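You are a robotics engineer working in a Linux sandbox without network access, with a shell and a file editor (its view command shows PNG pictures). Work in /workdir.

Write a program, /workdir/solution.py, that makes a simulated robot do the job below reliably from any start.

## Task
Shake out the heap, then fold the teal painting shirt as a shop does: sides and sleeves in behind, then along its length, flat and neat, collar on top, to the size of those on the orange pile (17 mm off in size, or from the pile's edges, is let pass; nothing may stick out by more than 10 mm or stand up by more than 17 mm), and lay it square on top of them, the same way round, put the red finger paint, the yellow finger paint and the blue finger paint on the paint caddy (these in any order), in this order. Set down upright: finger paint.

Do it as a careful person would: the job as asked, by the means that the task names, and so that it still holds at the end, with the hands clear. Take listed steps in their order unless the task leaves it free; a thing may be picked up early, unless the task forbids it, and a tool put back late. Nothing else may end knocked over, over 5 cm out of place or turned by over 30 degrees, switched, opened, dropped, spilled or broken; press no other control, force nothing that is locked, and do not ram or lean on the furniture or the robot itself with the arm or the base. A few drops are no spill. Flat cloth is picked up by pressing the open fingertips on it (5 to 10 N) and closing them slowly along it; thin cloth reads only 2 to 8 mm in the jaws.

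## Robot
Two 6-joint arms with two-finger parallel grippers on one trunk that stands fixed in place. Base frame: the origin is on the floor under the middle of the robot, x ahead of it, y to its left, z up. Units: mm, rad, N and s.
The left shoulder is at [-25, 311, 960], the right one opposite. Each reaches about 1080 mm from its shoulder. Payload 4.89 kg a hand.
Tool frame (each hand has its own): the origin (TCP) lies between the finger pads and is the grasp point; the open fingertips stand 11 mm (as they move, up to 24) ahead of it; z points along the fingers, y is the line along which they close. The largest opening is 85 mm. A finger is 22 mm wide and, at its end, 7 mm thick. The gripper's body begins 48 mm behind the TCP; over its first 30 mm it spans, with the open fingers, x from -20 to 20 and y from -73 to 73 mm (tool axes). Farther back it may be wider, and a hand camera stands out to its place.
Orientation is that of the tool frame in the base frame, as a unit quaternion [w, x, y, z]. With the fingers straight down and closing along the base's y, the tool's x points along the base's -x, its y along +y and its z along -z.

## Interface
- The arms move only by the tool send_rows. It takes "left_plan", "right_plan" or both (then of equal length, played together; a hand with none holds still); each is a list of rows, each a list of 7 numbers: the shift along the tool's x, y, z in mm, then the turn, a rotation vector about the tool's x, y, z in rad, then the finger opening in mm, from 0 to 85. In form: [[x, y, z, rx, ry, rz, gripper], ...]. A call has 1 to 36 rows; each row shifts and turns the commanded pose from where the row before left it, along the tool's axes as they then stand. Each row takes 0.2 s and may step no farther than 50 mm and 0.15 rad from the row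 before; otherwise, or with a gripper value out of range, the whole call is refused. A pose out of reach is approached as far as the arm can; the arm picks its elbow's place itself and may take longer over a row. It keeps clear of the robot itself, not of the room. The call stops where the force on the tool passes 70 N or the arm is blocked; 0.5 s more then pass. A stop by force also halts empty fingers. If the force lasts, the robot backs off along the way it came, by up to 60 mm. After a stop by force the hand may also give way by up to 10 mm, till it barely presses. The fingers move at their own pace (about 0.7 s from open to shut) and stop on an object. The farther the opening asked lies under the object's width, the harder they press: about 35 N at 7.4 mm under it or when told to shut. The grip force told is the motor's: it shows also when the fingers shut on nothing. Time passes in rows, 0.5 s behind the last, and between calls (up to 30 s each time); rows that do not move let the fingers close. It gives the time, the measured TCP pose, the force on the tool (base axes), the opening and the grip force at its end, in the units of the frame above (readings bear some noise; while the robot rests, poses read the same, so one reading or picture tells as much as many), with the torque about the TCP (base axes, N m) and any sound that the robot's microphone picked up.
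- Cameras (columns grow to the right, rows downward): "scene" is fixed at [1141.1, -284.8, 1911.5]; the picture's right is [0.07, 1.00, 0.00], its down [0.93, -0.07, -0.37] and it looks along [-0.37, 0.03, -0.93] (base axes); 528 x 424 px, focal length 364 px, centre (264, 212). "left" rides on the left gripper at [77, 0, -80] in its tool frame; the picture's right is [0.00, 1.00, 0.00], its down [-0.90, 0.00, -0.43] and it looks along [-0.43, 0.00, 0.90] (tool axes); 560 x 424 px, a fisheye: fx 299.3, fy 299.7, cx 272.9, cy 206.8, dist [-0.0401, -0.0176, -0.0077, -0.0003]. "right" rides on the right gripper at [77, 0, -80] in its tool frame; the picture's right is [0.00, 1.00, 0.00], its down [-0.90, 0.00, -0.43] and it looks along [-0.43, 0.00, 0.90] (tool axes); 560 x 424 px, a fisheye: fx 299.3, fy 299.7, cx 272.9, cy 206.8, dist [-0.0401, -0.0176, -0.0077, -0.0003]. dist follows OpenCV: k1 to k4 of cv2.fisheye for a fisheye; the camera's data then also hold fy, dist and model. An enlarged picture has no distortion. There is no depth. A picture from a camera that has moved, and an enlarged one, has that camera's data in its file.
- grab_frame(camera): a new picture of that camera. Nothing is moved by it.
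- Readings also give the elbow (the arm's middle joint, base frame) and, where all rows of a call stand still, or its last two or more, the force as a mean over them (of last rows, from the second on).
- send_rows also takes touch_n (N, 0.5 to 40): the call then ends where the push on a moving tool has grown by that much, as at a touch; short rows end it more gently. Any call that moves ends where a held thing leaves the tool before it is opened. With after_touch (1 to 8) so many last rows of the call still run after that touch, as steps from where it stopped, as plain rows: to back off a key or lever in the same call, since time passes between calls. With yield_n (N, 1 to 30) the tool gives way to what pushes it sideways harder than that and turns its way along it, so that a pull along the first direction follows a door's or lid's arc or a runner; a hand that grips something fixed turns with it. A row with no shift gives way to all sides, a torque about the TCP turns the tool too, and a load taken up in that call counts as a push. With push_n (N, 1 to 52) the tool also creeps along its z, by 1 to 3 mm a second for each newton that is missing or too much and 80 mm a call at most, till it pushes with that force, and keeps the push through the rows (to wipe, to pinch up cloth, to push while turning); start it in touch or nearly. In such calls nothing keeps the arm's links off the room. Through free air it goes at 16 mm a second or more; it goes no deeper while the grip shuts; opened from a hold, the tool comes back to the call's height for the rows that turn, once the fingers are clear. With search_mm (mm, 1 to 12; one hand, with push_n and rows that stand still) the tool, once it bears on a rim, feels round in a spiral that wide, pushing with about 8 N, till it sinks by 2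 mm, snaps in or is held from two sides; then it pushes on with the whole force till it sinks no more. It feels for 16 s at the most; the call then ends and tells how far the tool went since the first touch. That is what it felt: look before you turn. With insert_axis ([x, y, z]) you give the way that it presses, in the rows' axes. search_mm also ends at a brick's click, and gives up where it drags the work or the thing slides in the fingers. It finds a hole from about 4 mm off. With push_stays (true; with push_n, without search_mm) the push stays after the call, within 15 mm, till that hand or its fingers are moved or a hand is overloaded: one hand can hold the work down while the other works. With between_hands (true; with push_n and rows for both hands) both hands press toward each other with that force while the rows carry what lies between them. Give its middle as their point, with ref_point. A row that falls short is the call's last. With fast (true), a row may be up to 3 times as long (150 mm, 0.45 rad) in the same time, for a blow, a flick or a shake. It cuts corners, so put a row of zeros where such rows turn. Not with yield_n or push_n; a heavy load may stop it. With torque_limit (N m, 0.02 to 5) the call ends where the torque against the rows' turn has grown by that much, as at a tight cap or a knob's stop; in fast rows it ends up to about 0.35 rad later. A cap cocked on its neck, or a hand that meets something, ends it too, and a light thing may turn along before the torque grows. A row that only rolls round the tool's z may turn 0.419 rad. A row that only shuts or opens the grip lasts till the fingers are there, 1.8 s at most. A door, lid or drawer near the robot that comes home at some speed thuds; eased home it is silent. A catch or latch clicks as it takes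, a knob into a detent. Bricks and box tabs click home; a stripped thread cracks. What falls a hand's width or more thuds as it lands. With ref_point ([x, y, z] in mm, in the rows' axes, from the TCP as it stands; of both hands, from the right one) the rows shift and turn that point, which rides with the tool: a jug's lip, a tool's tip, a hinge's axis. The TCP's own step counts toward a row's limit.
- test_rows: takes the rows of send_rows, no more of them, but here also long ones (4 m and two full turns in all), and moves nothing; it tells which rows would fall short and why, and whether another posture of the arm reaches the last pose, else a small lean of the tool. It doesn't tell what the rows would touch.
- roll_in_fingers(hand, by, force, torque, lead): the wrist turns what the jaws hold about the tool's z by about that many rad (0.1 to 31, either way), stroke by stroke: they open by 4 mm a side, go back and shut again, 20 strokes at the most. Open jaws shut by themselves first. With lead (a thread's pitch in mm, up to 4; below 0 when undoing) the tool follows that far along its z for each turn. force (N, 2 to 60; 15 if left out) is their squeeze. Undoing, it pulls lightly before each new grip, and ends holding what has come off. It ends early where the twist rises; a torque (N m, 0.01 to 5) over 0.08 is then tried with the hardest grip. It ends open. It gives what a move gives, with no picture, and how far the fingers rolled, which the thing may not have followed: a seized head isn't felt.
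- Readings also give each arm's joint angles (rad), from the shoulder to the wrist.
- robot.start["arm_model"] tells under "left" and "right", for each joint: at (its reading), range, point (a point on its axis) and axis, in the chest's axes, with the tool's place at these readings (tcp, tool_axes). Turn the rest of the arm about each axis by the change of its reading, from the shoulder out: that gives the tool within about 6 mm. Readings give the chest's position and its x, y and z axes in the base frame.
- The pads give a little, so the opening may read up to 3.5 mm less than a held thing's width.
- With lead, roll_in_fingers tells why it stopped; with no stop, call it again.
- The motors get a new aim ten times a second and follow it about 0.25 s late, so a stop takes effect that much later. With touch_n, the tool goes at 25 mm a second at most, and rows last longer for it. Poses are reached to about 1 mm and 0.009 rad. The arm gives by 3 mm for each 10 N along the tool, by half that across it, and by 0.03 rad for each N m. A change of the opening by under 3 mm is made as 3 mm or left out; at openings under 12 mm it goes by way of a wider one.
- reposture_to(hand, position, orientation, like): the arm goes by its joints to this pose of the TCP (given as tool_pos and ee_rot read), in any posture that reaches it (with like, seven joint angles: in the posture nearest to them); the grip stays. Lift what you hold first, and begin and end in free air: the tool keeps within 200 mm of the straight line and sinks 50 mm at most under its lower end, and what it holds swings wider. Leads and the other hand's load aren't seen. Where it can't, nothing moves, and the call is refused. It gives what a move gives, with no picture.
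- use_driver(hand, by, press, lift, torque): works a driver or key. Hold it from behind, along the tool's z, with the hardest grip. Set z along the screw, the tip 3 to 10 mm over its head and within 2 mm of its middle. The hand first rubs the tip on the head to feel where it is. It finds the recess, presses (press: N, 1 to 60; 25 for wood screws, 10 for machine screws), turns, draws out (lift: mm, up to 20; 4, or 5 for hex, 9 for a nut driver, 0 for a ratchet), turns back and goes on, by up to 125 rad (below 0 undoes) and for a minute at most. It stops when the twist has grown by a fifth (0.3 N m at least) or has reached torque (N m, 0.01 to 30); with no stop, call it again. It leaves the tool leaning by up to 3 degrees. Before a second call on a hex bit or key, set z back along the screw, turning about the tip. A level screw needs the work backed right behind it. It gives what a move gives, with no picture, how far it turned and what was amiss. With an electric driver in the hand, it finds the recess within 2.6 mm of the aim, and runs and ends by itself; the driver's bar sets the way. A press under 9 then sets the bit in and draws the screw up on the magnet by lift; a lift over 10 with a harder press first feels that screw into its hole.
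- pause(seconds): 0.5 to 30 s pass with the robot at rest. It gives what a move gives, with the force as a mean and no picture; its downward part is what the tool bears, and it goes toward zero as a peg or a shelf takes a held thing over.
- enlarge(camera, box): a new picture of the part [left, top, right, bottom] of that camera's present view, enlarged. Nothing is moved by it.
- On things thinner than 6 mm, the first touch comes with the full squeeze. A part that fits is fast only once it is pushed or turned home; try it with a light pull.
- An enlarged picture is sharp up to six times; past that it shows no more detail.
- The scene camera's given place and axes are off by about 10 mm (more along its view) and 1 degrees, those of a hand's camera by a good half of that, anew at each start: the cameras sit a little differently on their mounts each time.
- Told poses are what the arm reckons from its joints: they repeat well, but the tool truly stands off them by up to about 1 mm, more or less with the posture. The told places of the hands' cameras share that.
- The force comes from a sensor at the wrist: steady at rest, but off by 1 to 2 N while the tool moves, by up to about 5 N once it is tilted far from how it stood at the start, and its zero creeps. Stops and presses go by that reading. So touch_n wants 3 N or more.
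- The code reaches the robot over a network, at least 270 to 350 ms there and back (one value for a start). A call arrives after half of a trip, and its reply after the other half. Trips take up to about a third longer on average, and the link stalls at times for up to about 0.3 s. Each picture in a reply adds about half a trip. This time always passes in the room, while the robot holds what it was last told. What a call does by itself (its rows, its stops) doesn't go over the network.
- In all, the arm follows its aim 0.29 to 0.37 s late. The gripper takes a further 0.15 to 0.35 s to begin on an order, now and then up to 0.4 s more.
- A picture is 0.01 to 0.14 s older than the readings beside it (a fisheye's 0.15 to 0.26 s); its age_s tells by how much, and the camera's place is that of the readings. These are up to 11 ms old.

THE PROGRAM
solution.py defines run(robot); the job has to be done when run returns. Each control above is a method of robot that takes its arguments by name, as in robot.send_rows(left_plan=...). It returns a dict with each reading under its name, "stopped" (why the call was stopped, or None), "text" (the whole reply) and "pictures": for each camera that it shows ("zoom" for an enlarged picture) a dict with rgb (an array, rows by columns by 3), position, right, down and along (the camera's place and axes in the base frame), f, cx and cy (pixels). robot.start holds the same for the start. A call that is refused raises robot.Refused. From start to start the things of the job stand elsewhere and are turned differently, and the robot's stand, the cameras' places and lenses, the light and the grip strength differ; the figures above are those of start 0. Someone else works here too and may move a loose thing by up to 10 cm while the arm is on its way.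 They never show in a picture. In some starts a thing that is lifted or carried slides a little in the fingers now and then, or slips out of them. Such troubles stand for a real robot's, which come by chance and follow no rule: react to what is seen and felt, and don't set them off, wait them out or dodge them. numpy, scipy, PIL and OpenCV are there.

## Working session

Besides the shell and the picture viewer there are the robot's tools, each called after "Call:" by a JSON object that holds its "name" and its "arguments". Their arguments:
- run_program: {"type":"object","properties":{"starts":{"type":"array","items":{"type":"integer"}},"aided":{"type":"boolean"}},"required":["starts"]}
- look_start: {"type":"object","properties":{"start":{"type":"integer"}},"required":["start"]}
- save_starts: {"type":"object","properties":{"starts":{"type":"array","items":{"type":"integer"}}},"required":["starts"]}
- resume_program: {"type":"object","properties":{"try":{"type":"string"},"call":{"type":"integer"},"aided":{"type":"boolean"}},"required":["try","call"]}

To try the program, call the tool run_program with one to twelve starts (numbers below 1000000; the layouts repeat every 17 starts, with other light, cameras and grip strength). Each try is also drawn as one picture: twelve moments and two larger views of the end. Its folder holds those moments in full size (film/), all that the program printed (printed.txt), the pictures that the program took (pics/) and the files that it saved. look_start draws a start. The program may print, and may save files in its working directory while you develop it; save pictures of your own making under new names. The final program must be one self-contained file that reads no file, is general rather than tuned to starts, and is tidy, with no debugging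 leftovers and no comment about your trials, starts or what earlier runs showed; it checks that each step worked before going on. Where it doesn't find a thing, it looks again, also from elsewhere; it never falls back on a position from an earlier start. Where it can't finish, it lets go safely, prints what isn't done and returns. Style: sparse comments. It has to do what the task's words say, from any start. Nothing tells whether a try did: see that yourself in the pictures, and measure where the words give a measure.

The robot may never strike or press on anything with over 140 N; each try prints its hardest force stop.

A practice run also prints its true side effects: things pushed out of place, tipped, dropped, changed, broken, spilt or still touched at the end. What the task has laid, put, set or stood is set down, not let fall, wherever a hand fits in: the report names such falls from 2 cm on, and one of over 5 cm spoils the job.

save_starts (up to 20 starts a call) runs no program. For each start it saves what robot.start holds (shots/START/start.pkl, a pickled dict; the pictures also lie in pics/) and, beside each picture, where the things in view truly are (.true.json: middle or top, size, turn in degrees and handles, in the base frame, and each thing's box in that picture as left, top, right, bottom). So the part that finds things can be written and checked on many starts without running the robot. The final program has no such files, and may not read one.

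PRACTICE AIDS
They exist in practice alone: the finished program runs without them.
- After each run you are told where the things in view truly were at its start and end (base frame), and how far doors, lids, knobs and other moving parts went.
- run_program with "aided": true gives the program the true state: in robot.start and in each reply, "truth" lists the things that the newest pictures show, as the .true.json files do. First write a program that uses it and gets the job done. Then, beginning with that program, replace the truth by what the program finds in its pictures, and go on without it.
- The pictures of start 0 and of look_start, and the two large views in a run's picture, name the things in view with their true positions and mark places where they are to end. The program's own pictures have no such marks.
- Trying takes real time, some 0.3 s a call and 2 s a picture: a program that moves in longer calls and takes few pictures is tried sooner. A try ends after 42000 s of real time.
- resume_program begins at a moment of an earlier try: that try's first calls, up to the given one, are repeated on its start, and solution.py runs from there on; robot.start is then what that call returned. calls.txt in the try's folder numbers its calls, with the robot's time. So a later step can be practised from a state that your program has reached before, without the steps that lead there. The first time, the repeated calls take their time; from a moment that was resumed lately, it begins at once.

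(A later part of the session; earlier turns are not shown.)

Call:
{"name": "run_program", "arguments": {"starts": [272,273,274,275,276,277,278,279,281,284,285,288], "aided": true}}

```text
start 272: the program ran to its end; ended at 330 s after 125 calls; force stops 0; side effects: none; picture: runs/034_start272/film.png
truly, at the start (base frame, mm): teal painting shirt middle [737.0, 237.0, 772.0], its own corners (two of the hem, then the upper outer ends) [[652.0, 223.0, 742.0], [729.0, 241.0, 741.0], [783.0, 137.0, 741.0], [681.0, 311.0, 741.0]], the middle of its top edge [826.0, 207.0, 742.0], 21% lying open; finger paint middle [767.0, -667.0, 772.0], turned -73.0 degrees; paint caddy middle [957.0, -681.0, 761.0], turned 20.0 degrees; finger paint middle [787.0, -749.0, 772.0], turned -73.0 degrees; finger paint middle [666.0, -760.0, 769.0], turned -111.0 degrees
truly, at the end (base frame, mm): teal painting shirt middle [886.0, -36.0, 797.0], its own corners (two of the hem, then the upper outer ends) [[966.0, 15.0, 818.0], [965.0, -51.0, 812.0], [943.0, 2.0, 799.0], [924.0, -77.0, 808.0]], the middle of its top edge [985.0, -32.0, 794.0], 26% lying open; finger paint middle [943.0, -717.0, 777.0], turned -74.0 degrees; paint caddy middle [957.0, -681.0, 761.0], turned 20.0 degrees; finger paint middle [979.0, -647.0, 777.0], turned -50.0 degrees; finger paint middle [1000.0, -693.0, 777.0], turned -78.0 degrees; paint board middle [817.0, -695.0, 743.0], turned -73.0 degrees; folded painting shirt middle [891.0, -37.0, 771.0], turned -90.0 degrees
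The folded shirt measures 220 x 189 mm and lies within 8 mm of the pile's edges.

start 273: the program ran to its end; ended at 347 s after 136 calls; force stops 0; side effects: none; picture: runs/034_start273/film.png
truly, at the start (base frame, mm): teal painting shirt middle [866.0, 495.0, 772.0], its own corners (two of the hem, then the upper outer ends) [[781.0, 479.0, 742.0], [858.0, 499.0, 741.0], [914.0, 396.0, 741.0], [809.0, 568.0, 741.0]], the middle of its top edge [956.0, 467.0, 742.0], 20% lying open; finger paint middle [833.0, -443.0, 772.0], turned -97.0 degrees; paint caddy middle [1002.0, -512.0, 761.0], turned -17.0 degrees; finger paint middle [825.0, -535.0, 772.0], turned -80.0 degrees; finger paint middle [757.0, -474.0, 772.0], turned -97.0 degrees
truly, at the end (base frame, mm): teal painting shirt middle [918.0, 197.0, 796.0], its own corners (two of the hem, then the upper outer ends) [[999.0, 243.0, 801.0], [1002.0, 174.0, 794.0], [972.0, 212.0, 795.0], [957.0, 156.0, 804.0]], the middle of its top edge [1019.0, 207.0, 783.0], 27% lying open; finger paint middle [1022.0, -550.0, 777.0], turned -103.0 degrees; paint caddy middle [1002.0, -512.0, 761.0], turned -17.0 degrees; finger paint middle [968.0, -532.0, 777.0], turned -77.0 degrees; finger paint middle [1037.0, -497.0, 777.0], turned -88.0 degrees; paint board middle [868.0, -489.0, 743.0], turned -97.0 degrees; folded painting shirt middle [925.0, 198.0, 771.0], turned -90.0 degrees; folded painting shirt middle [936.0, 190.0, 750.0], turned -92.0 degrees
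The folded shirt measures 224 x 204 mm and lies within 13 mm of the pile's edges.

start 274: the program ran to its end; ended at 327 s after 126 calls; force stops 0; side effects: none; picture: runs/034_start274/film.png
truly, at the start (base frame, mm): teal painting shirt middle [747.0, 443.0, 772.0], its own corners (two of the hem, then the upper outer ends) [[660.0, 436.0, 742.0], [739.0, 448.0, 741.0], [785.0, 340.0, 741.0], [697.0, 522.0, 741.0]], the middle of its top edge [833.0, 407.0, 742.0], 21% lying open; finger paint middle [770.0, -502.0, 772.0], turned -99.0 degrees; paint caddy middle [947.0, -587.0, 761.0], turned -26.0 degrees; finger paint middle [768.0, -584.0, 772.0], turned 72.0 degrees; finger paint middle [692.0, -531.0, 772.0], turned -99.0 degrees; folded painting shirt middle [907.0, 173.0, 771.0], turned -84.0 degrees; folded painting shirt middle [921.0, 169.0, 750.0], turned -87.0 degrees
truly, at the end (base frame, mm): teal painting shirt middle [898.0, 170.0, 798.0], its own corners (two of the hem, then the upper outer ends) [[976.0, 197.0, 809.0], [986.0, 166.0, 806.0], [945.0, 193.0, 806.0], [938.0, 123.0, 798.0]], the middle of its top edge [994.0, 174.0, 789.0], 25% lying open; finger paint middle [965.0, -624.0, 775.0], turned -106.0 degrees; paint caddy middle [949.0, -588.0, 761.0], turned -26.0 degrees; finger paint middle [939.0, -550.0, 778.0], turned 76.0 degrees; finger paint middle [988.0, -575.0, 774.0], turned -102.0 degrees; paint board middle [803.0, -550.0, 743.0], turned -99.0 degrees
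The folded shirt measures 216 x 190 mm and lies within 13 mm of the pile's edges.

start 275: the program ran to its end; ended at 346 s after 134 calls; force stops 0; side effects: none; picture: runs/034_start275/film.png
truly, at the start (base frame, mm): teal painting shirt middle [861.0, 192.0, 772.0], its own corners (two of the hem, then the upper outer ends) [[777.0, 173.0, 742.0], [853.0, 195.0, 741.0], [914.0, 95.0, 741.0], [801.0, 263.0, 741.0]], the middle of its top edge [952.0, 168.0, 742.0], 20% lying open; finger paint middle [779.0, -731.0, 772.0], turned -67.0 degrees; paint caddy middle [933.0, -715.0, 761.0], turned 94.0 degrees; finger paint middle [807.0, -811.0, 772.0], turned -67.0 degrees; finger paint middle [726.0, -816.0, 772.0], turned 31.0 degrees; folded painting shirt middle [901.0, -95.0, 771.0], turned -97.0 degrees; folded painting shirt middle [910.0, -111.0, 750.0], turned -100.0 degrees
truly, at the end (base frame, mm): teal painting shirt middle [902.0, -92.0, 797.0], its own corners (two of the hem, then the upper outer ends) [[972.0, -52.0, 802.0], [993.0, -120.0, 795.0], [954.0, -68.0, 799.0], [957.0, -142.0, 809.0]], the middle of its top edge [1003.0, -109.0, 785.0], 27% lying open; finger paint middle [960.0, -685.0, 777.0], turned -61.0 degrees; paint caddy middle [933.0, -715.0, 761.0], turned 94.0 degrees; finger paint middle [911.0, -746.0, 777.0], turned -61.0 degrees; finger paint middle [966.0, -743.0, 777.0], turned 38.0 degrees; paint board middle [833.0, -754.0, 743.0], turned -67.0 degrees; folded painting shirt middle [901.0, -95.0, 771.0], turned -97.0 degrees; folded painting shirt middle [911.0, -111.0, 750.0], turned -100.0 degrees
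The folded shirt measures 228 x 198 mm and lies within 6 mm of the pile's edges.

start 276: the program ran to its end; ended at 348 s after 133 calls; force stops 0; side effects: none; picture: runs/034_start276/film.png
truly, at the start (base frame, mm): teal painting shirt middle [735.0, 435.0, 772.0], its own corners (two of the hem, then the upper outer ends) [[650.0, 420.0, 742.0], [727.0, 438.0, 741.0], [783.0, 335.0, 741.0], [678.0, 509.0, 741.0]], the middle of its top edge [824.0, 406.0, 742.0], 21% lying open; finger paint middle [741.0, -501.0, 772.0], turned -84.0 degrees; paint caddy middle [944.0, -533.0, 760.0], turned 70.0 degrees; finger paint middle [744.0, -585.0, 772.0], turned -84.0 degrees; finger paint middle [673.0, -548.0, 772.0], turned -84.0 degrees
truly, at the end (base frame, mm): teal painting shirt middle [918.0, 180.0, 798.0], its own corners (two of the hem, then the upper outer ends) [[983.0, 231.0, 793.0], [999.0, 179.0, 788.0], [960.0, 209.0, 796.0], [979.0, 134.0, 803.0]], the middle of its top edge [1026.0, 194.0, 783.0], 27% lying open; finger paint middle [930.0, -496.0, 777.0], turned -70.0 degrees; paint caddy middle [944.0, -533.0, 760.0], turned 70.0 degrees; finger paint middle [982.0, -513.0, 774.0], turned -73.0 degrees; finger paint middle [966.0, -569.0, 775.0], turned -69.0 degrees; paint board middle [785.0, -539.0, 743.0], turned -84.0 degrees
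The folded shirt measures 224 x 192 mm and lies within 6 mm of the pile's edges.

start 277: the program ran to its end; ended at 326 s after 124 calls; force stops 0; side effects: none; picture: runs/034_start277/film.png
truly, at the start (base frame, mm): teal painting shirt middle [789.0, 138.0, 772.0], its own corners (two of the hem, then the upper outer ends) [[702.0, 131.0, 742.0], [781.0, 143.0, 741.0], [828.0, 35.0, 741.0], [738.0, 217.0, 741.0]], the middle of its top edge [876.0, 103.0, 742.0], 21% lying open; finger paint middle [776.0, -796.0, 772.0], turned -80.0 degrees; paint caddy middle [929.0, -868.0, 761.0], turned -69.0 degrees; finger paint middle [773.0, -866.0, 772.0], turned -163.0 degrees; finger paint middle [595.0, -793.0, 759.0], turned 88.0 degrees
truly, at the end (base frame, mm): teal painting shirt middle [829.0, -133.0, 798.0], its own corners (two of the hem, then the upper outer ends) [[881.0, -74.0, 809.0], [924.0, -114.0, 791.0], [859.0, -86.0, 807.0], [895.0, -125.0, 810.0]], the middle of its top edge [921.0, -97.0, 785.0], 26% lying open; finger paint middle [944.0, -833.0, 777.0], turned -70.0 degrees; paint caddy middle [929.0, -868.0, 761.0], turned -69.0 degrees; finger paint middle [906.0, -907.0, 777.0], turned 149.0 degrees; finger paint middle [968.0, -888.0, 777.0], turned -101.0 degrees; paint board middle [796.0, -838.0, 743.0], turned -97.0 degrees; folded painting shirt middle [832.0, -130.0, 771.0], turned -61.0 degrees; folded painting shirt middle [845.0, -136.0, 750.0], turned -64.0 degrees
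The folded shirt measures 220 x 197 mm and lies within 8 mm of the pile's edges.

start 278: the program ran to its end; ended at 317 s after 124 calls; force stops 0; side effects: none; picture: runs/034_start278/film.png
truly, at the start (base frame, mm): teal painting shirt middle [748.0, 143.0, 772.0], its own corners (two of the hem, then the upper outer ends) [[663.0, 130.0, 742.0], [740.0, 147.0, 741.0], [793.0, 42.0, 741.0], [694.0, 218.0, 741.0]], the middle of its top edge [837.0, 112.0, 742.0], 20% lying open; finger paint middle [736.0, -816.0, 772.0], turned -80.0 degrees; paint caddy middle [917.0, -851.0, 761.0], turned 50.0 degrees; finger paint middle [746.0, -899.0, 772.0], turned -80.0 degrees; finger paint middle [643.0, -857.0, 772.0], turned -31.0 degrees; folded painting shirt middle [897.0, -111.0, 771.0], turned -79.0 degrees; folded painting shirt middle [911.0, -110.0, 750.0], turned -81.0 degrees
truly, at the end (base frame, mm): teal painting shirt middle [892.0, -108.0, 796.0], its own corners (two of the hem, then the upper outer ends) [[954.0, -31.0, 803.0], [995.0, -128.0, 790.0], [928.0, -55.0, 797.0], [946.0, -144.0, 799.0]], the middle of its top edge [995.0, -92.0, 784.0], 27% lying open; finger paint middle [921.0, -892.0, 777.0], turned -79.0 degrees; paint caddy middle [917.0, -851.0, 761.0], turned 50.0 degrees; finger paint middle [917.0, -815.0, 777.0], turned -57.0 degrees; finger paint middle [957.0, -850.0, 777.0], turned -13.0 degrees; paint board middle [783.0, -850.0, 743.0], turned -80.0 degrees
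The folded shirt measures 226 x 199 mm and lies within 10 mm of the pile's edges.

start 279: the program ran to its end; ended at 348 s after 131 calls; force stops 0; side effects: none; picture: runs/034_start279/film.png
truly, at the start (base frame, mm): teal painting shirt middle [791.0, 491.0, 772.0], its own corners (two of the hem, then the upper outer ends) [[707.0, 469.0, 742.0], [783.0, 494.0, 741.0], [847.0, 396.0, 741.0], [728.0, 560.0, 741.0]], the middle of its top edge [883.0, 470.0, 742.0], 20% lying open; finger paint middle [820.0, -420.0, 772.0], turned 118.0 degrees; paint caddy middle [992.0, -460.0, 761.0], turned -66.0 degrees; finger paint middle [828.0, -525.0, 772.0], turned 102.0 degrees; finger paint middle [718.0, -490.0, 772.0], turned 100.0 degrees; paint board middle [861.0, -464.0, 743.0], turned -75.0 degrees
truly, at the end (base frame, mm): teal painting shirt middle [895.0, 204.0, 797.0], its own corners (two of the hem, then the upper outer ends) [[966.0, 276.0, 800.0], [991.0, 201.0, 797.0], [926.0, 257.0, 799.0], [964.0, 178.0, 803.0]], the middle of its top edge [995.0, 225.0, 787.0], 26% lying open; finger paint middle [1031.0, -473.0, 777.0], turned 113.0 degrees; paint caddy middle [992.0, -460.0, 761.0], turned -66.0 degrees; finger paint middle [1009.0, -423.0, 777.0], turned 109.0 degrees; finger paint middle [979.0, -498.0, 777.0], turned 77.0 degrees; paint board middle [861.0, -464.0, 743.0], turned -75.0 degrees; folded painting shirt middle [901.0, 204.0, 771.0], turned -76.0 degrees; folded painting shirt middle [915.0, 205.0, 750.0], turned -79.0 degrees
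The folded shirt measures 222 x 191 mm and lies within 4 mm of the pile's edges.

start 281: the program ran to its end; ended at 330 s after 125 calls; force stops 0; side effects: none; picture: runs/034_start281/film.png
truly, at the start (base frame, mm): teal painting shirt middle [815.0, 247.0, 772.0], its own corners (two of the hem, then the upper outer ends) [[731.0, 228.0, 742.0], [807.0, 250.0, 741.0], [868.0, 149.0, 741.0], [755.0, 318.0, 741.0]], the middle of its top edge [906.0, 222.0, 742.0], 20% lying open; finger paint middle [768.0, -658.0, 772.0], turned -9.0 degrees; paint caddy middle [871.0, -707.0, 761.0], turned -87.0 degrees; finger paint middle [748.0, -755.0, 772.0], turned -87.0 degrees; finger paint middle [679.0, -714.0, 772.0], turned -87.0 degrees
truly, at the end (base frame, mm): teal painting shirt middle [911.0, -19.0, 797.0], its own corners (two of the hem, then the upper outer ends) [[1001.0, -16.0, 815.0], [962.0, -118.0, 803.0], [955.0, -10.0, 801.0], [950.0, -82.0, 808.0]], the middle of its top edge [1012.0, -52.0, 796.0], 27% lying open; finger paint middle [839.0, -675.0, 777.0], turned -76.0 degrees; paint caddy middle [871.0, -707.0, 761.0], turned -87.0 degrees; finger paint middle [843.0, -737.0, 777.0], turned -134.0 degrees; finger paint middle [901.0, -724.0, 777.0], turned -75.0 degrees; paint board middle [791.0, -711.0, 743.0], turned -87.0 degrees
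The folded shirt measures 221 x 197 mm and lies within 6 mm of the pile's edges.

start 284: the program ran to its end; ended at 344 s after 136 calls; force stops 0; side effects: none; picture: runs/034_start284/film.png
truly, at the start (base frame, mm): teal painting shirt middle [799.0, 245.0, 772.0], its own corners (two of the hem, then the upper outer ends) [[714.0, 229.0, 742.0], [791.0, 249.0, 741.0], [847.0, 146.0, 741.0], [742.0, 318.0, 741.0]], the middle of its top edge [889.0, 217.0, 742.0], 21% lying open; finger paint middle [727.0, -703.0, 772.0], turned -71.0 degrees; paint caddy middle [907.0, -658.0, 761.0], turned -124.0 degrees; finger paint middle [742.0, -774.0, 772.0], turned 54.0 degrees; finger paint middle [672.0, -764.0, 772.0], turned -71.0 degrees
truly, at the end (base frame, mm): teal painting shirt middle [860.0, -44.0, 799.0], its own corners (two of the hem, then the upper outer ends) [[933.0, -2.0, 807.0], [946.0, -74.0, 807.0], [901.0, -7.0, 804.0], [916.0, -85.0, 815.0]], the middle of its top edge [947.0, -41.0, 783.0], 25% lying open; finger paint middle [921.0, -696.0, 777.0], turned -69.0 degrees; paint caddy middle [908.0, -658.0, 761.0], turned -124.0 degrees; finger paint middle [905.0, -618.0, 777.0], turned 71.0 degrees; finger paint middle [951.0, -647.0, 774.0], turned -77.0 degrees; paint board middle [778.0, -729.0, 743.0], turned -71.0 degrees; folded painting shirt middle [864.0, -45.0, 771.0], turned -86.0 degrees; folded painting shirt middle [879.0, -49.0, 750.0], turned -88.0 degrees
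The folded shirt measures 219 x 184 mm and lies within 6 mm of the pile's edges.

start 285: the program ran to its end; ended at 321 s after 130 calls; force stops 0; side effects: none; picture: runs/034_start285/film.png
truly, at the start (base frame, mm): teal painting shirt middle [854.0, 490.0, 772.0], its own corners (two of the hem, then the upper outer ends) [[768.0, 479.0, 742.0], [846.0, 494.0, 741.0], [897.0, 388.0, 741.0], [801.0, 566.0, 741.0]], the middle of its top edge [942.0, 457.0, 742.0], 20% lying open; finger paint middle [808.0, -417.0, 772.0], turned -67.0 degrees; paint caddy middle [1007.0, -501.0, 759.0], turned 119.0 degrees; finger paint middle [836.0, -497.0, 772.0], turned -67.0 degrees; finger paint middle [758.0, -482.0, 772.0], turned -67.0 degrees; paint board middle [861.0, -441.0, 743.0], turned -67.0 degrees
truly, at the end (base frame, mm): teal painting shirt middle [877.0, 232.0, 798.0], its own corners (two of the hem, then the upper outer ends) [[958.0, 292.0, 795.0], [965.0, 228.0, 798.0], [916.0, 270.0, 799.0], [907.0, 198.0, 807.0]], the middle of its top edge [971.0, 240.0, 787.0], 25% lying open; finger paint middle [1000.0, -538.0, 773.0], turned -76.0 degrees; paint caddy middle [1007.0, -501.0, 759.0], turned 119.0 degrees; finger paint middle [1019.0, -463.0, 777.0], turned -65.0 degrees; finger paint middle [1045.0, -514.0, 773.0], turned -39.0 degrees; paint board middle [861.0, -440.0, 743.0], turned -67.0 degrees; folded painting shirt middle [881.0, 233.0, 771.0], turned -85.0 degrees; folded painting shirt middle [895.0, 229.0, 750.0], turned -87.0 degrees
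The folded shirt measures 220 x 185 mm and lies within 9 mm of the pile's edges.

start 288: the program ran to its end; ended at 321 s after 124 calls; force stops 0; side effects: none; picture: runs/034_start288/film.png
truly, at the start (base frame, mm): teal painting shirt middle [788.0, 496.0, 772.0], its own corners (two of the hem, then the upper outer ends) [[703.0, 483.0, 742.0], [780.0, 500.0, 741.0], [833.0, 395.0, 741.0], [733.0, 571.0, 741.0]], the middle of its top edge [877.0, 465.0, 742.0], 20% lying open; finger paint middle [869.0, -434.0, 772.0], turned -81.0 degrees; paint caddy middle [958.0, -512.0, 761.0], turned -107.0 degrees; finger paint middle [826.0, -516.0, 772.0], turned -107.0 degrees; finger paint middle [751.0, -435.0, 772.0], turned -127.0 degrees; paint board middle [881.0, -489.0, 743.0], turned -107.0 degrees
truly, at the end (base frame, mm): teal painting shirt middle [932.0, 219.0, 800.0], its own corners (two of the hem, then the upper outer ends) [[1003.0, 243.0, 795.0], [1007.0, 202.0, 794.0], [973.0, 241.0, 798.0], [970.0, 164.0, 804.0]], the middle of its top edge [1030.0, 182.0, 783.0], 25% lying open; finger paint middle [925.0, -533.0, 777.0], turned -84.0 degrees; paint caddy middle [958.0, -512.0, 761.0], turned -107.0 degrees; finger paint middle [994.0, -493.0, 777.0], turned -107.0 degrees; finger paint middle [976.0, -548.0, 777.0], turned -132.0 degrees; paint board middle [881.0, -489.0, 743.0], turned -107.0 degrees; folded painting shirt middle [946.0, 218.0, 771.0], turned -106.0 degrees
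The folded shirt measures 226 x 195 mm and lies within 14 mm of the pile's edges.
```

```bash
cd /workdir; mkdir -p old/src_034 && cp src/* old/src_034/; python3 dev/an.py 34 - 1.0 ; grep -h "SHORT\|TROUBLE" runs/034_*/log.txt | cut -c1-150; python3 dev/sy.py 34 | tail -4
```

```text
272  | w [168,168,171] h0h1t2t3n [51,111,23,123,82] top 778 | x -113..109 222x189 82/-84 88/-91 97/-90 tips 79 n 5 top 824 med 813
273  | w [170,166,171] h0h1t2t3n [56,115,30,127,85] top 774 | x -113..113 226x204 89/-82 95/-94 100/-104 tips 56 n 9 top 817 med 810
274  | w [166,164,174] h0h1t2t3n [60,115,32,129,81] top 779 | x -111..105 216x190 87/-78 89/-88 88/-96 tips 69 n -8 top 824 med 811
275  | w [162,166,173] h0h1t2t3n [55,113,25,134,76] top 783 | x -111..119 230x197 84/-76 90/-86 101/-95 tips 73 n -1 top 820 med 809
276  | w [168,163,173] h0h1t2t3n [47,122,22,139,88] top 764 | x -110..115 225x192 84/-76 87/-90 91/-98 tips 77 n -3 top 820 med 809
277  | w [164,162,174] h0h1t2t3n [62,111,17,123,90] top 769 | x -112..109 221x197 80/-80 88/-89 96/-100 tips 52 n -14 top 823 med 812
278  | w [162,166,175] h0h1t2t3n [39,112,11,115,81] top 775 | x -111..115 226x199 81/-82 98/-83 101/-91 tips 91 n 1 top 818 med 810
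279  | w [164,163,163] h0h1t2t3n [50,104,17,145,87] top 766 | x -112..111 223x191 78/-78 90/-88 97/-92 tips 86 n -2 top 821 med 811
281  | w [166,169,171] h0h1t2t3n [53,102,29,132,74] top 773 | x -112..111 223x197 87/-84 90/-87 101/-96 tips 69 n 7 top 823 med 810
284  | w [163,165,159] h0h1t2t3n [61,98,22,119,78] top 773 | x -109..111 220x184 81/-78 88/-87 93/-89 tips 79 n -2 top 825 med 812
285  | w [170,167,171] h0h1t2t3n [68,126,25,113,89] top 769 | x -110..110 220x185 84/-79 90/-88 79/-95 tips 71 n -1 top 831 med 813
288  | w [166,165,168] h0h1t2t3n [50,112,23,136,88] top 769 | x -116..111 227x195 77/-84 86/-93 86/-104 tips 75 n -11 top 830 med 816
[279.   9.  -0.   7.  -0.  87.  81.  77.  88. 168. 164. 165. 169.  52.
  56. 431.] [3. 3. 3. 3. 3. 2. 1. 3. 7. 5. 6.]
[278.  46. -19.   1.  -0.  84.  83.  75.  90. 166. 165. 166. 171.  59.
  58. 422.] [6. 6. 3. 4. 5. 3. 2. 5. 8. 4. 8.]
```

View /workdir/pics/st.png

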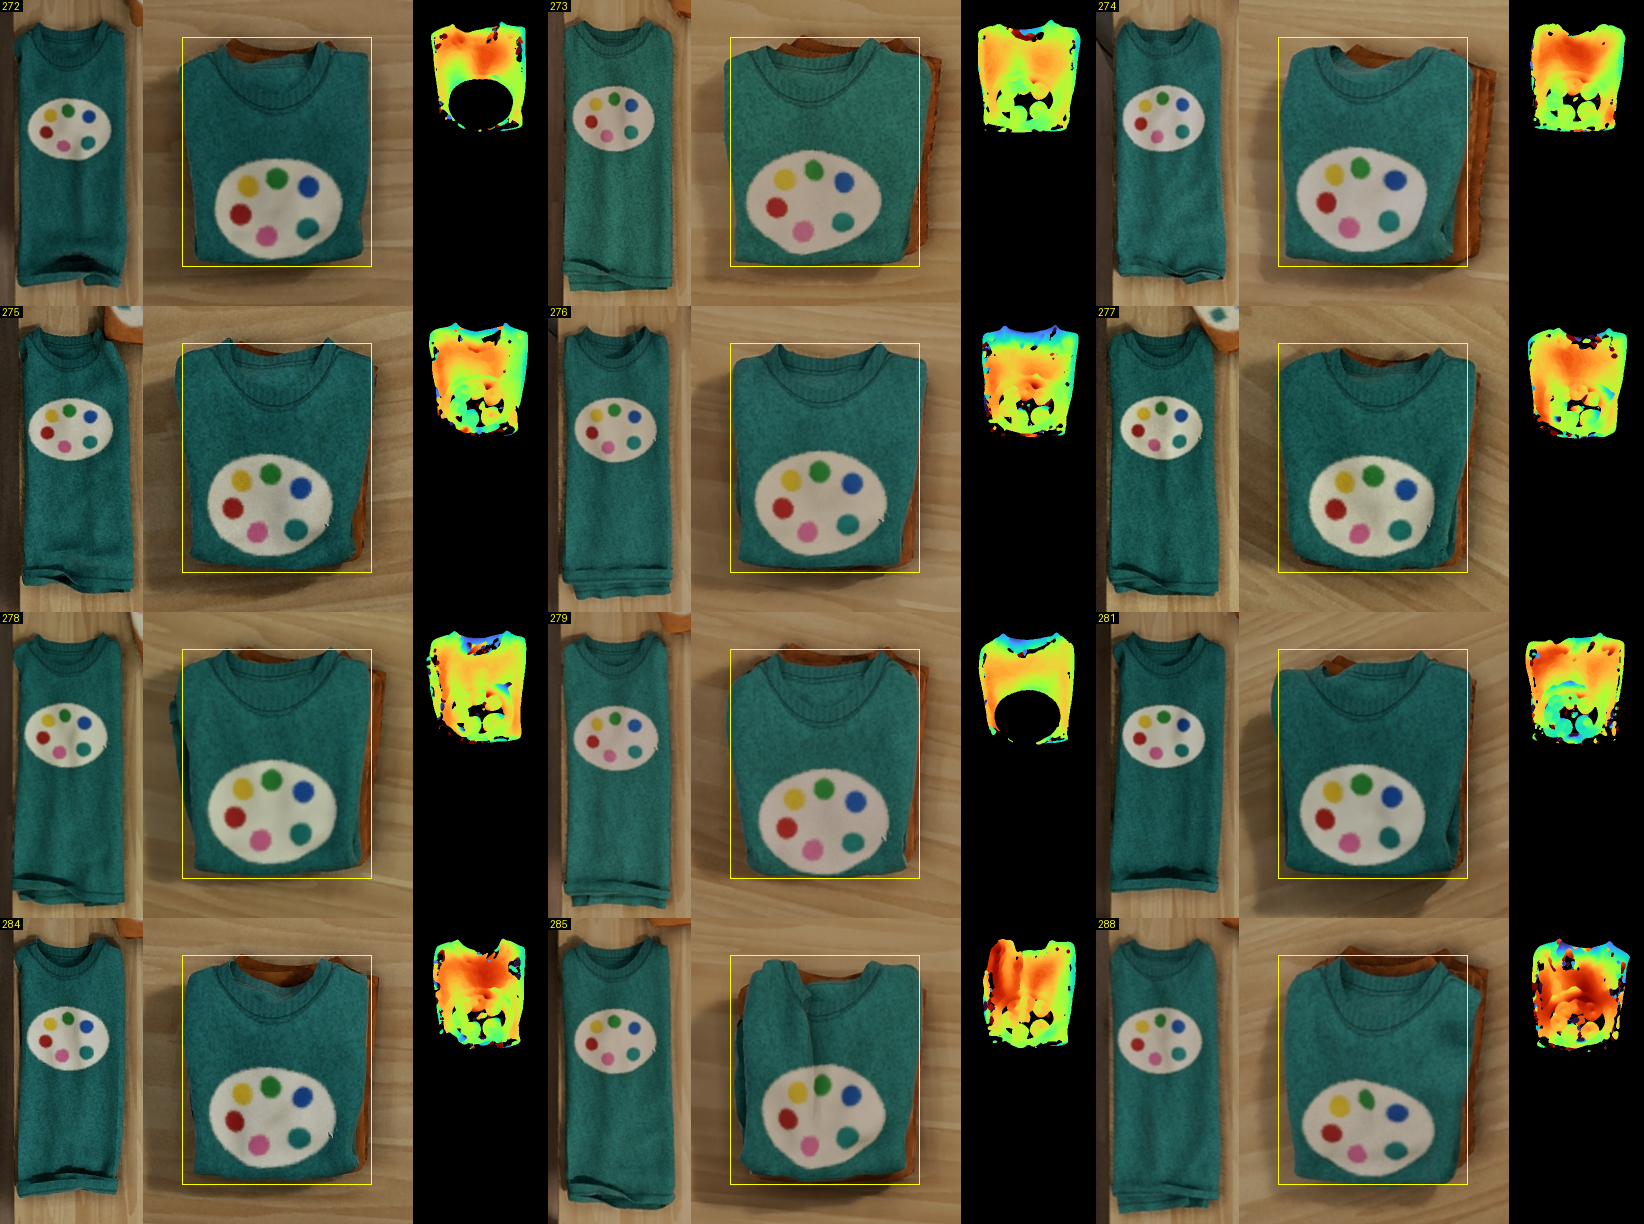

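```bash
cd /workdir; wc -l src/*.py; cat src/f_shirt.py
```

```text
  140 src/a_geom.py
  175 src/b_cam.py
  140 src/c_rig.py
  160 src/d_find.py
  101 src/d_pots.py
   65 src/d_table.py
  191 src/e_hands.py
  241 src/f_shirt.py
  170 src/g_paints.py
   20 src/z_run.py
 1403 total
# ---------------------------------------------------------------- the shirt

WIDTH, NECK, FOLD_LINE, HEM_INSET = 325.0, 110.0, 90.0, 50.0
HOOK = np.array([580.0, 20.0, 1340.0])


class Shirt:
    """Shakes the shirt out, folds it and lays it on the pile."""

    stroke, splay = 30, 0.055

    def __init__(self, rig, table):
        self.rig, self.table, self.hands = rig, table, Hands(rig, table)
        self.go, self.carry, self.along = rig.go, self.hands.carry, None

    def look(self, least):
        """The shirt on the free part of the table, which must reach at least so far along x and y."""
        for half in ([260, 350], [330, 480]):
            picture, grid = self.table.look([self.table.edge + 190, self.table.right - 170], half)
            mask = shirt_mask(picture, grid)
            if mask is not None and (np.ptp(outline(mask, grid), axis=0)[:2] > least).all():
                return mask, grid
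        raise Trouble("the shirt does not lie as it should")

    def take(self, pinch):
        """Looks and pinches anew while a hand comes up empty."""
        for _ in range(3):
            if pinch():
                return
            self.hands.release(self.rig.paths(), 45, 20 * UP)
        raise Trouble("the shirt could not be picked up")

    def find_heap(self):
        grid = Map([820, 150], [280, 600], TABLE + 20, 2.0)
        for _ in range(2):
            mask = shirt_mask(self.rig.picture("scene"), grid)
            if mask is not None:
                return at(grid.place(middle(mask)), TABLE)
            self.table.stand_back()
        raise Trouble("the teal shirt was not found")

    def pinch_cuff(self):
        """A cuff lies open at the heap's right end."""
        rig, heap = self.rig, self.find_heap()
        picture, grid = self.table.look(heap, 220, TABLE + 2)
        R = aim(rad(20), rad(10))
        self.go(rig.path("left").to(viewing(heap + [20, -50, 0], R, 300), R, 85).wait(2), self.scan_path(62))
        mask = footprint([picture, rig.picture("left")], grid)
        if mask is None:
            return False
        rim = outline(mask, grid)
        corner = rim[np.argmax(rim @ heading(rad(-72)))]
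        inward = unit(grid.place(middle(mask)) - corner)
        P = corner + 19 * inward
        R = self.hands.stances("left", P, TABLE, azimuth(inward) - np.pi / 2)[0][1]
        return self.hands.pinch({"left": (P, R)}, TABLE - 1, [32], 2.0, 7)

    def hang_by_cuff(self):
        self.take(self.pinch_cuff)
        p, R = self.rig.told["left"]
        above, az = at(p + 20 * R[:, 2], 1000) - [20, 0, 0], azimuth(R[:, 1]) - np.pi / 2
        path = self.rig.path("left").to(above, lean_to_reach("left", above, aim(az))).to([660, 180, 1260], aim(az, rad(20)), step=40)
        self.go(calmed(path.to(HOOK, aim(rad(20), rad(15)), step=30), 6).wait(4))
        self.hands.check_hold(["left"])

    def scan_path(self, degrees):
        R = aim(rad(degrees), rad(60))
        return self.rig.path("right").to(viewing(HOOK - 480 * UP, R, 290, (-0.43, 0, 0.9)), R, 85).wait(2)

    def find_free_cuff(self):
        """Two ends hang lowest: a corner of the hem, and the free cuff on the side away from the neck."""
        pictures = []
        for degrees in (62, 88, 114, 140):
            self.go(self.scan_path(degrees))
            pictures.append(self.rig.picture("right"))
        p, R = self.rig.told["left"]
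        ends = hanging_ends(pictures, p - 480 * UP)
        if ends is None:
            raise Trouble("the shirt does not hang from the hand")
        gap = ends[0] - ends[1]
        return ends if np.cos(azimuth(gap) - azimuth(-R[:, 0]) + rad(75)) + gap[2] / 30 > 0 else ends[::-1]

    def take_free_cuff(self):
        rig = self.rig
        for _ in range(4):
            cuff, hem = self.find_free_cuff()
            for az in sorted(rad(np.arange(50, 141, 5)), key=lambda az: abs(wrap(az - azimuth(hem - cuff)))):
                R = aim(az, rad(65))
                p = cuff + 20 * UP - 8 * R[:, 2]
                if min(spare("right", p - back * R[:, 2], R) for back in (0, 55, 110)) > 10:
                    break
            self.go(rig.path("right").to(p - 110 * R[:, 2], R, 78).to(p, step=30))
            rig.play(rig.path("right").to(grip=0))
            if rig.opening("right") > 2:
                break
            self.go(rig.path("right").jaws(78).to(p - 110 * R[:, 2]))
        self.hands.check_hold()

    def shake_and_spread(self):
        """Holding both cuffs, draws the shirt over the table's edge: it lies face down, hem near."""
        y = max(self.table.right - 185, -375)

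        def over(x, height, rows):
            return hold([self.table.edge + x, y, TABLE + height], 0, 410, rows, yaws=(80, 90))

        paths = self.rig.paths()
        for path in paths:
            path.to(*self.hands.pose(over(-70, 380, 0), path.hand), rows=20)
        self.go(*(calmed(path, 3) for path in paths))
        self.hands.check_hold()
        shake = [over(-70, height, 1) for height in (380, 440, 440, 330, 330, 440, 440, 330, 330, 380, 380)]
        self.go(*self.carry(shake), fast=True)
        self.hands.check_hold()
        keys = [shake[-1], over(-70, 380, 2), over(-60, 130, 7), over(290, 170, 11), over(325, 50, 4)]
        self.hands.release(self.carry(keys), 40, [0, 0, 30])

    def pinch_hem(self):
        rim = outline(*self.look([230, 340]))
        a, b = (rim[np.argmax(rim @ [-1, 0.8 * side, 0])] for side in (1, -1))
        v = unit(a - b)
        u = np.cross(v, UP)
        return self.hands.pinch_both([a + 14 * (u - v), b + 14 * (u + v)], azimuth(u) + rad([-90, 90]), (32, 32), 2.7)

    def turn_over(self):
        """By the corners of the hem: the shirt then lies face up, collar near, with a pleat across it."""
        edge = self.table.edge
        self.take(self.pinch_hem)
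        start = self.hands.held(0)
        span, y = start[4] + 6, max(self.table.right - 180, -330 + 0.9 * (edge - 590))

        def over(x, height, rows):
            return hold([edge + x, y, TABLE + height], 0, span, rows)

        keys = [start, hold(start[:3] + [20, 0, 60], start[3], span, 2), over(90, 290, 6), over(40, 470, 5), over(18, 445, 2)]
        self.go(*self.carry(keys, 5))
        self.hands.check_hold()
        keys = [keys[-1], over(42, 418, 2), over(88, 385, 3), over(160, 310, 4), over(235, 235, 3), over(145, 160, 5),
                over(295, 30, 7), over(322, 8, 2)]
        self.hands.release(self.carry(keys), 40, [15, 0, 0], 35)

    def pinch_fold_line(self):
        """The right fold line, at the shoulder and near the hem."""
        mask, grid = self.look([230, 320])
        rim, centre = outline(mask, grid), grid.place(middle(mask))
        hem, v = side_of(mask, grid, centre, heading(-np.pi / 2), -110, 110)
        u = np.cross(UP, v)
        side = crossing(mask, grid, hem - 55 * u, v)[1] + 55 * u
        left, right = (rim[np.argmax(rim @ (-u + 0.25 * sign * v))] for sign in (-1, 1))
        across, yaws = unit(unit(right - left) + v), [azimuth(u)] * 2

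        def points(line):
            shoulder = crossing(mask, grid, right + (line - NECK / 2) * across, np.cross(UP, across))[0]
            return shoulder + 14 * u, side - (WIDTH / 2 - FOLD_LINE) * v - HEM_INSET * u

        # A leaning hand draws the collar toward the fold as it straightens.
        lean = np.linalg.norm(self.hands.pair_stance(points(FOLD_LINE), TABLE, yaws, (0, 0))[0][:2, 2])
        return self.hands.pinch_both(points(FOLD_LINE - 6 + 20 * lean), yaws, (32, 42), 3.0)

    def fold_sides(self):
        """Lifts the shirt by one fold line, so that this side drops behind, and lays it down over the other side."""
        table, span, yaws = self.table, 363.0 - HEM_INSET, (-90, -90)
        self.take(self.pinch_fold_line)
        x, y = table.rim[table.rim[:, 0] < table.edge + 220, :2].T
        y = (y + 0.7 * np.maximum(0, x - table.edge - 173)).min(initial=table.right + 60) - 46
        # The collar may come to lie on the pile's corner where the left hand would not reach the strip's middle otherwise.
        y += np.clip(600 - np.sqrt(990 ** 2 - table.edge ** 2) - y, 0, 40)

        def over(x, height, rows, pitch=0.0):
            return hold([table.edge + x, y - span / 2, TABLE + height], 0, span, rows, pitch, yaws=yaws)

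        start = self.hands.held(np.pi / 2, yaws=yaws)
        keys = [start, hold(start[:3] + [0, 10, 50], start[3] - 0.22, start[4], 2, splay=0.15, yaws=yaws),
                hold([table.edge + 135, y - 110, TABLE + 200], 0.6, span - 25, 7, yaws=yaws), over(-50, 370, 8)]
        self.go(*self.carry(keys, 5))
        self.hands.tauten(52)
        self.hands.check_hold()
        span, k = self.hands.held(0)[4] - 3, self.stroke
        keys = [over(-50, 370, 0), over(-45, 200, 6), over(218 - k, 200, 10), over(198 - k, 165, 3, 0.4), over(168 - 0.7 * k, 119, 4, 0.9),
                over(139 - 0.4 * k, 75, 4, 1.3), over(106 - 0.2 * k, 52, 3, 1.3), over(45, 42, 4, 1.15), over(18, 16, 3, 0.95)]
        self.hands.release(self.carry(keys), 22, [-20, 0, 20])

    def pinch_middle(self):
        table = self.table
        mask, grid = self.look([130, 360])
        table.find_pile()
        centre = grid.place(middle(mask))
        sides = [side_of(mask, grid, centre, heading(sign * np.pi / 2), -150, 150) for sign in (1, -1)]
        self.along = u = unit(sides[0][1] - sides[1][1])
        v = np.cross(u, UP)
        a, b = crossing(mask, grid, centre + (((outline(mask, grid) - centre) @ u).max() - 225) * u, v)
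        if np.linalg.norm(a - b) > FOLDED[1] + 45:
            raise Trouble("the sides did not stay folded in")
        # The right hand reaches a far pile better if it pinches leaning the way it will have to stretch.
        leans = (25, -35) if joints("right", table.pile + [50, -60, 230], aim(table.facing, 1.1))[1] < 0 else (20, -20)
        return self.hands.pinch_both([(a + b) / 2 + side * 39 * v for side in (-1, 1)], [azimuth(v)] * 2, (54, 54), 4.8, TABLE, leans)

    def fold_onto_pile(self):
        """Lifts the strip by its middle, so that it hangs doubled, and lays it on the pile, collar first."""
        table = self.table
        self.take(self.pinch_middle)
        start, pose = self.hands.rigid(azimuth(self.along))
        u = heading(table.facing)

        def over(x, height, rows, pitch):
            return hold(table.pile + x * u + (8 + height) * UP, table.facing, 3, rows, pitch, self.splay)

        def reach(x, pitch):
            return min(spare(hand, *pose(over(x, 228, 0, pitch), hand, False)) for hand in HANDS)

        choices = [(x, pitch) for x in range(104, 8, -4) for pitch in (0.3, 0.5, 0.7, 0.9, 1.1, 1.3)]
        ahead, pitch = max(choices, key=lambda choice: min(2, reach(*choice)))
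        # What the hands cannot reach is made up by swinging the hanging ends forward as they come down.
        short = max(0, 96 - ahead)
        toss = 0.8 * short + short ** 2 / 60
        swing, back = min(toss, 88), np.clip((toss - 88) / 0.7, 0, 88)
        keys = [start, hold(start[:3] + [0, 15, 60], start[3] - 0.05, 3, 2), hold(start[:3] + [10, 75, 220], start[3] - 0.35, 3, 5, 0, self.splay),
                hold(start[:3] + [40, 170, 300], 0.4, 3, 7, 0.15, self.splay), over(ahead - swing + back - 15, 255, 9, pitch),
                over(ahead - swing + back, 236, 2, pitch)]
        self.go(*(path.wait(2) for path in self.carry(keys, 4, pose)))
        self.hands.check_hold()
        keys = [keys[-1], over(ahead - swing, 234, 2, pitch), over(ahead, 228, 2, pitch),
                over(ahead - 3, 196 - swing / 7, 1, pitch), over(-14, 108, 6, max(0.7, pitch)),
                over(-75, 40, 4, 1.0), over(-98, 14, 3, 1.0)]
        self.hands.release(self.carry(keys, 1, pose), 20, -34 * u + 18 * UP)

    def check_on_pile(self):
        """Measures the folded shirt against the pile."""
        table = self.table
        picture, grid = table.look(table.pile, 220, PILE_TOP + 24)
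        mask = shirt_mask(picture, grid)
        if mask is None:
            raise Trouble("the shirt is not on the pile")
        rim = ((outline(opened(mask, 4), grid) - table.pile) @ rz(table.facing))[:, :2]
        size, off = np.ptp(rim, axis=0), np.abs(np.abs([rim.min(0), rim.max(0)]) - FOLDED / 2).max()
        print(f"The folded shirt measures {size[0]:.0f} x {size[1]:.0f} mm and lies within {off:.0f} mm of the pile's edges.")
        if off > 50:
            raise Trouble("the shirt does not lie square on the pile")
        if max(off, *np.abs(size - FOLDED)) > 17:
            print("That is not as neat as was asked.")
```

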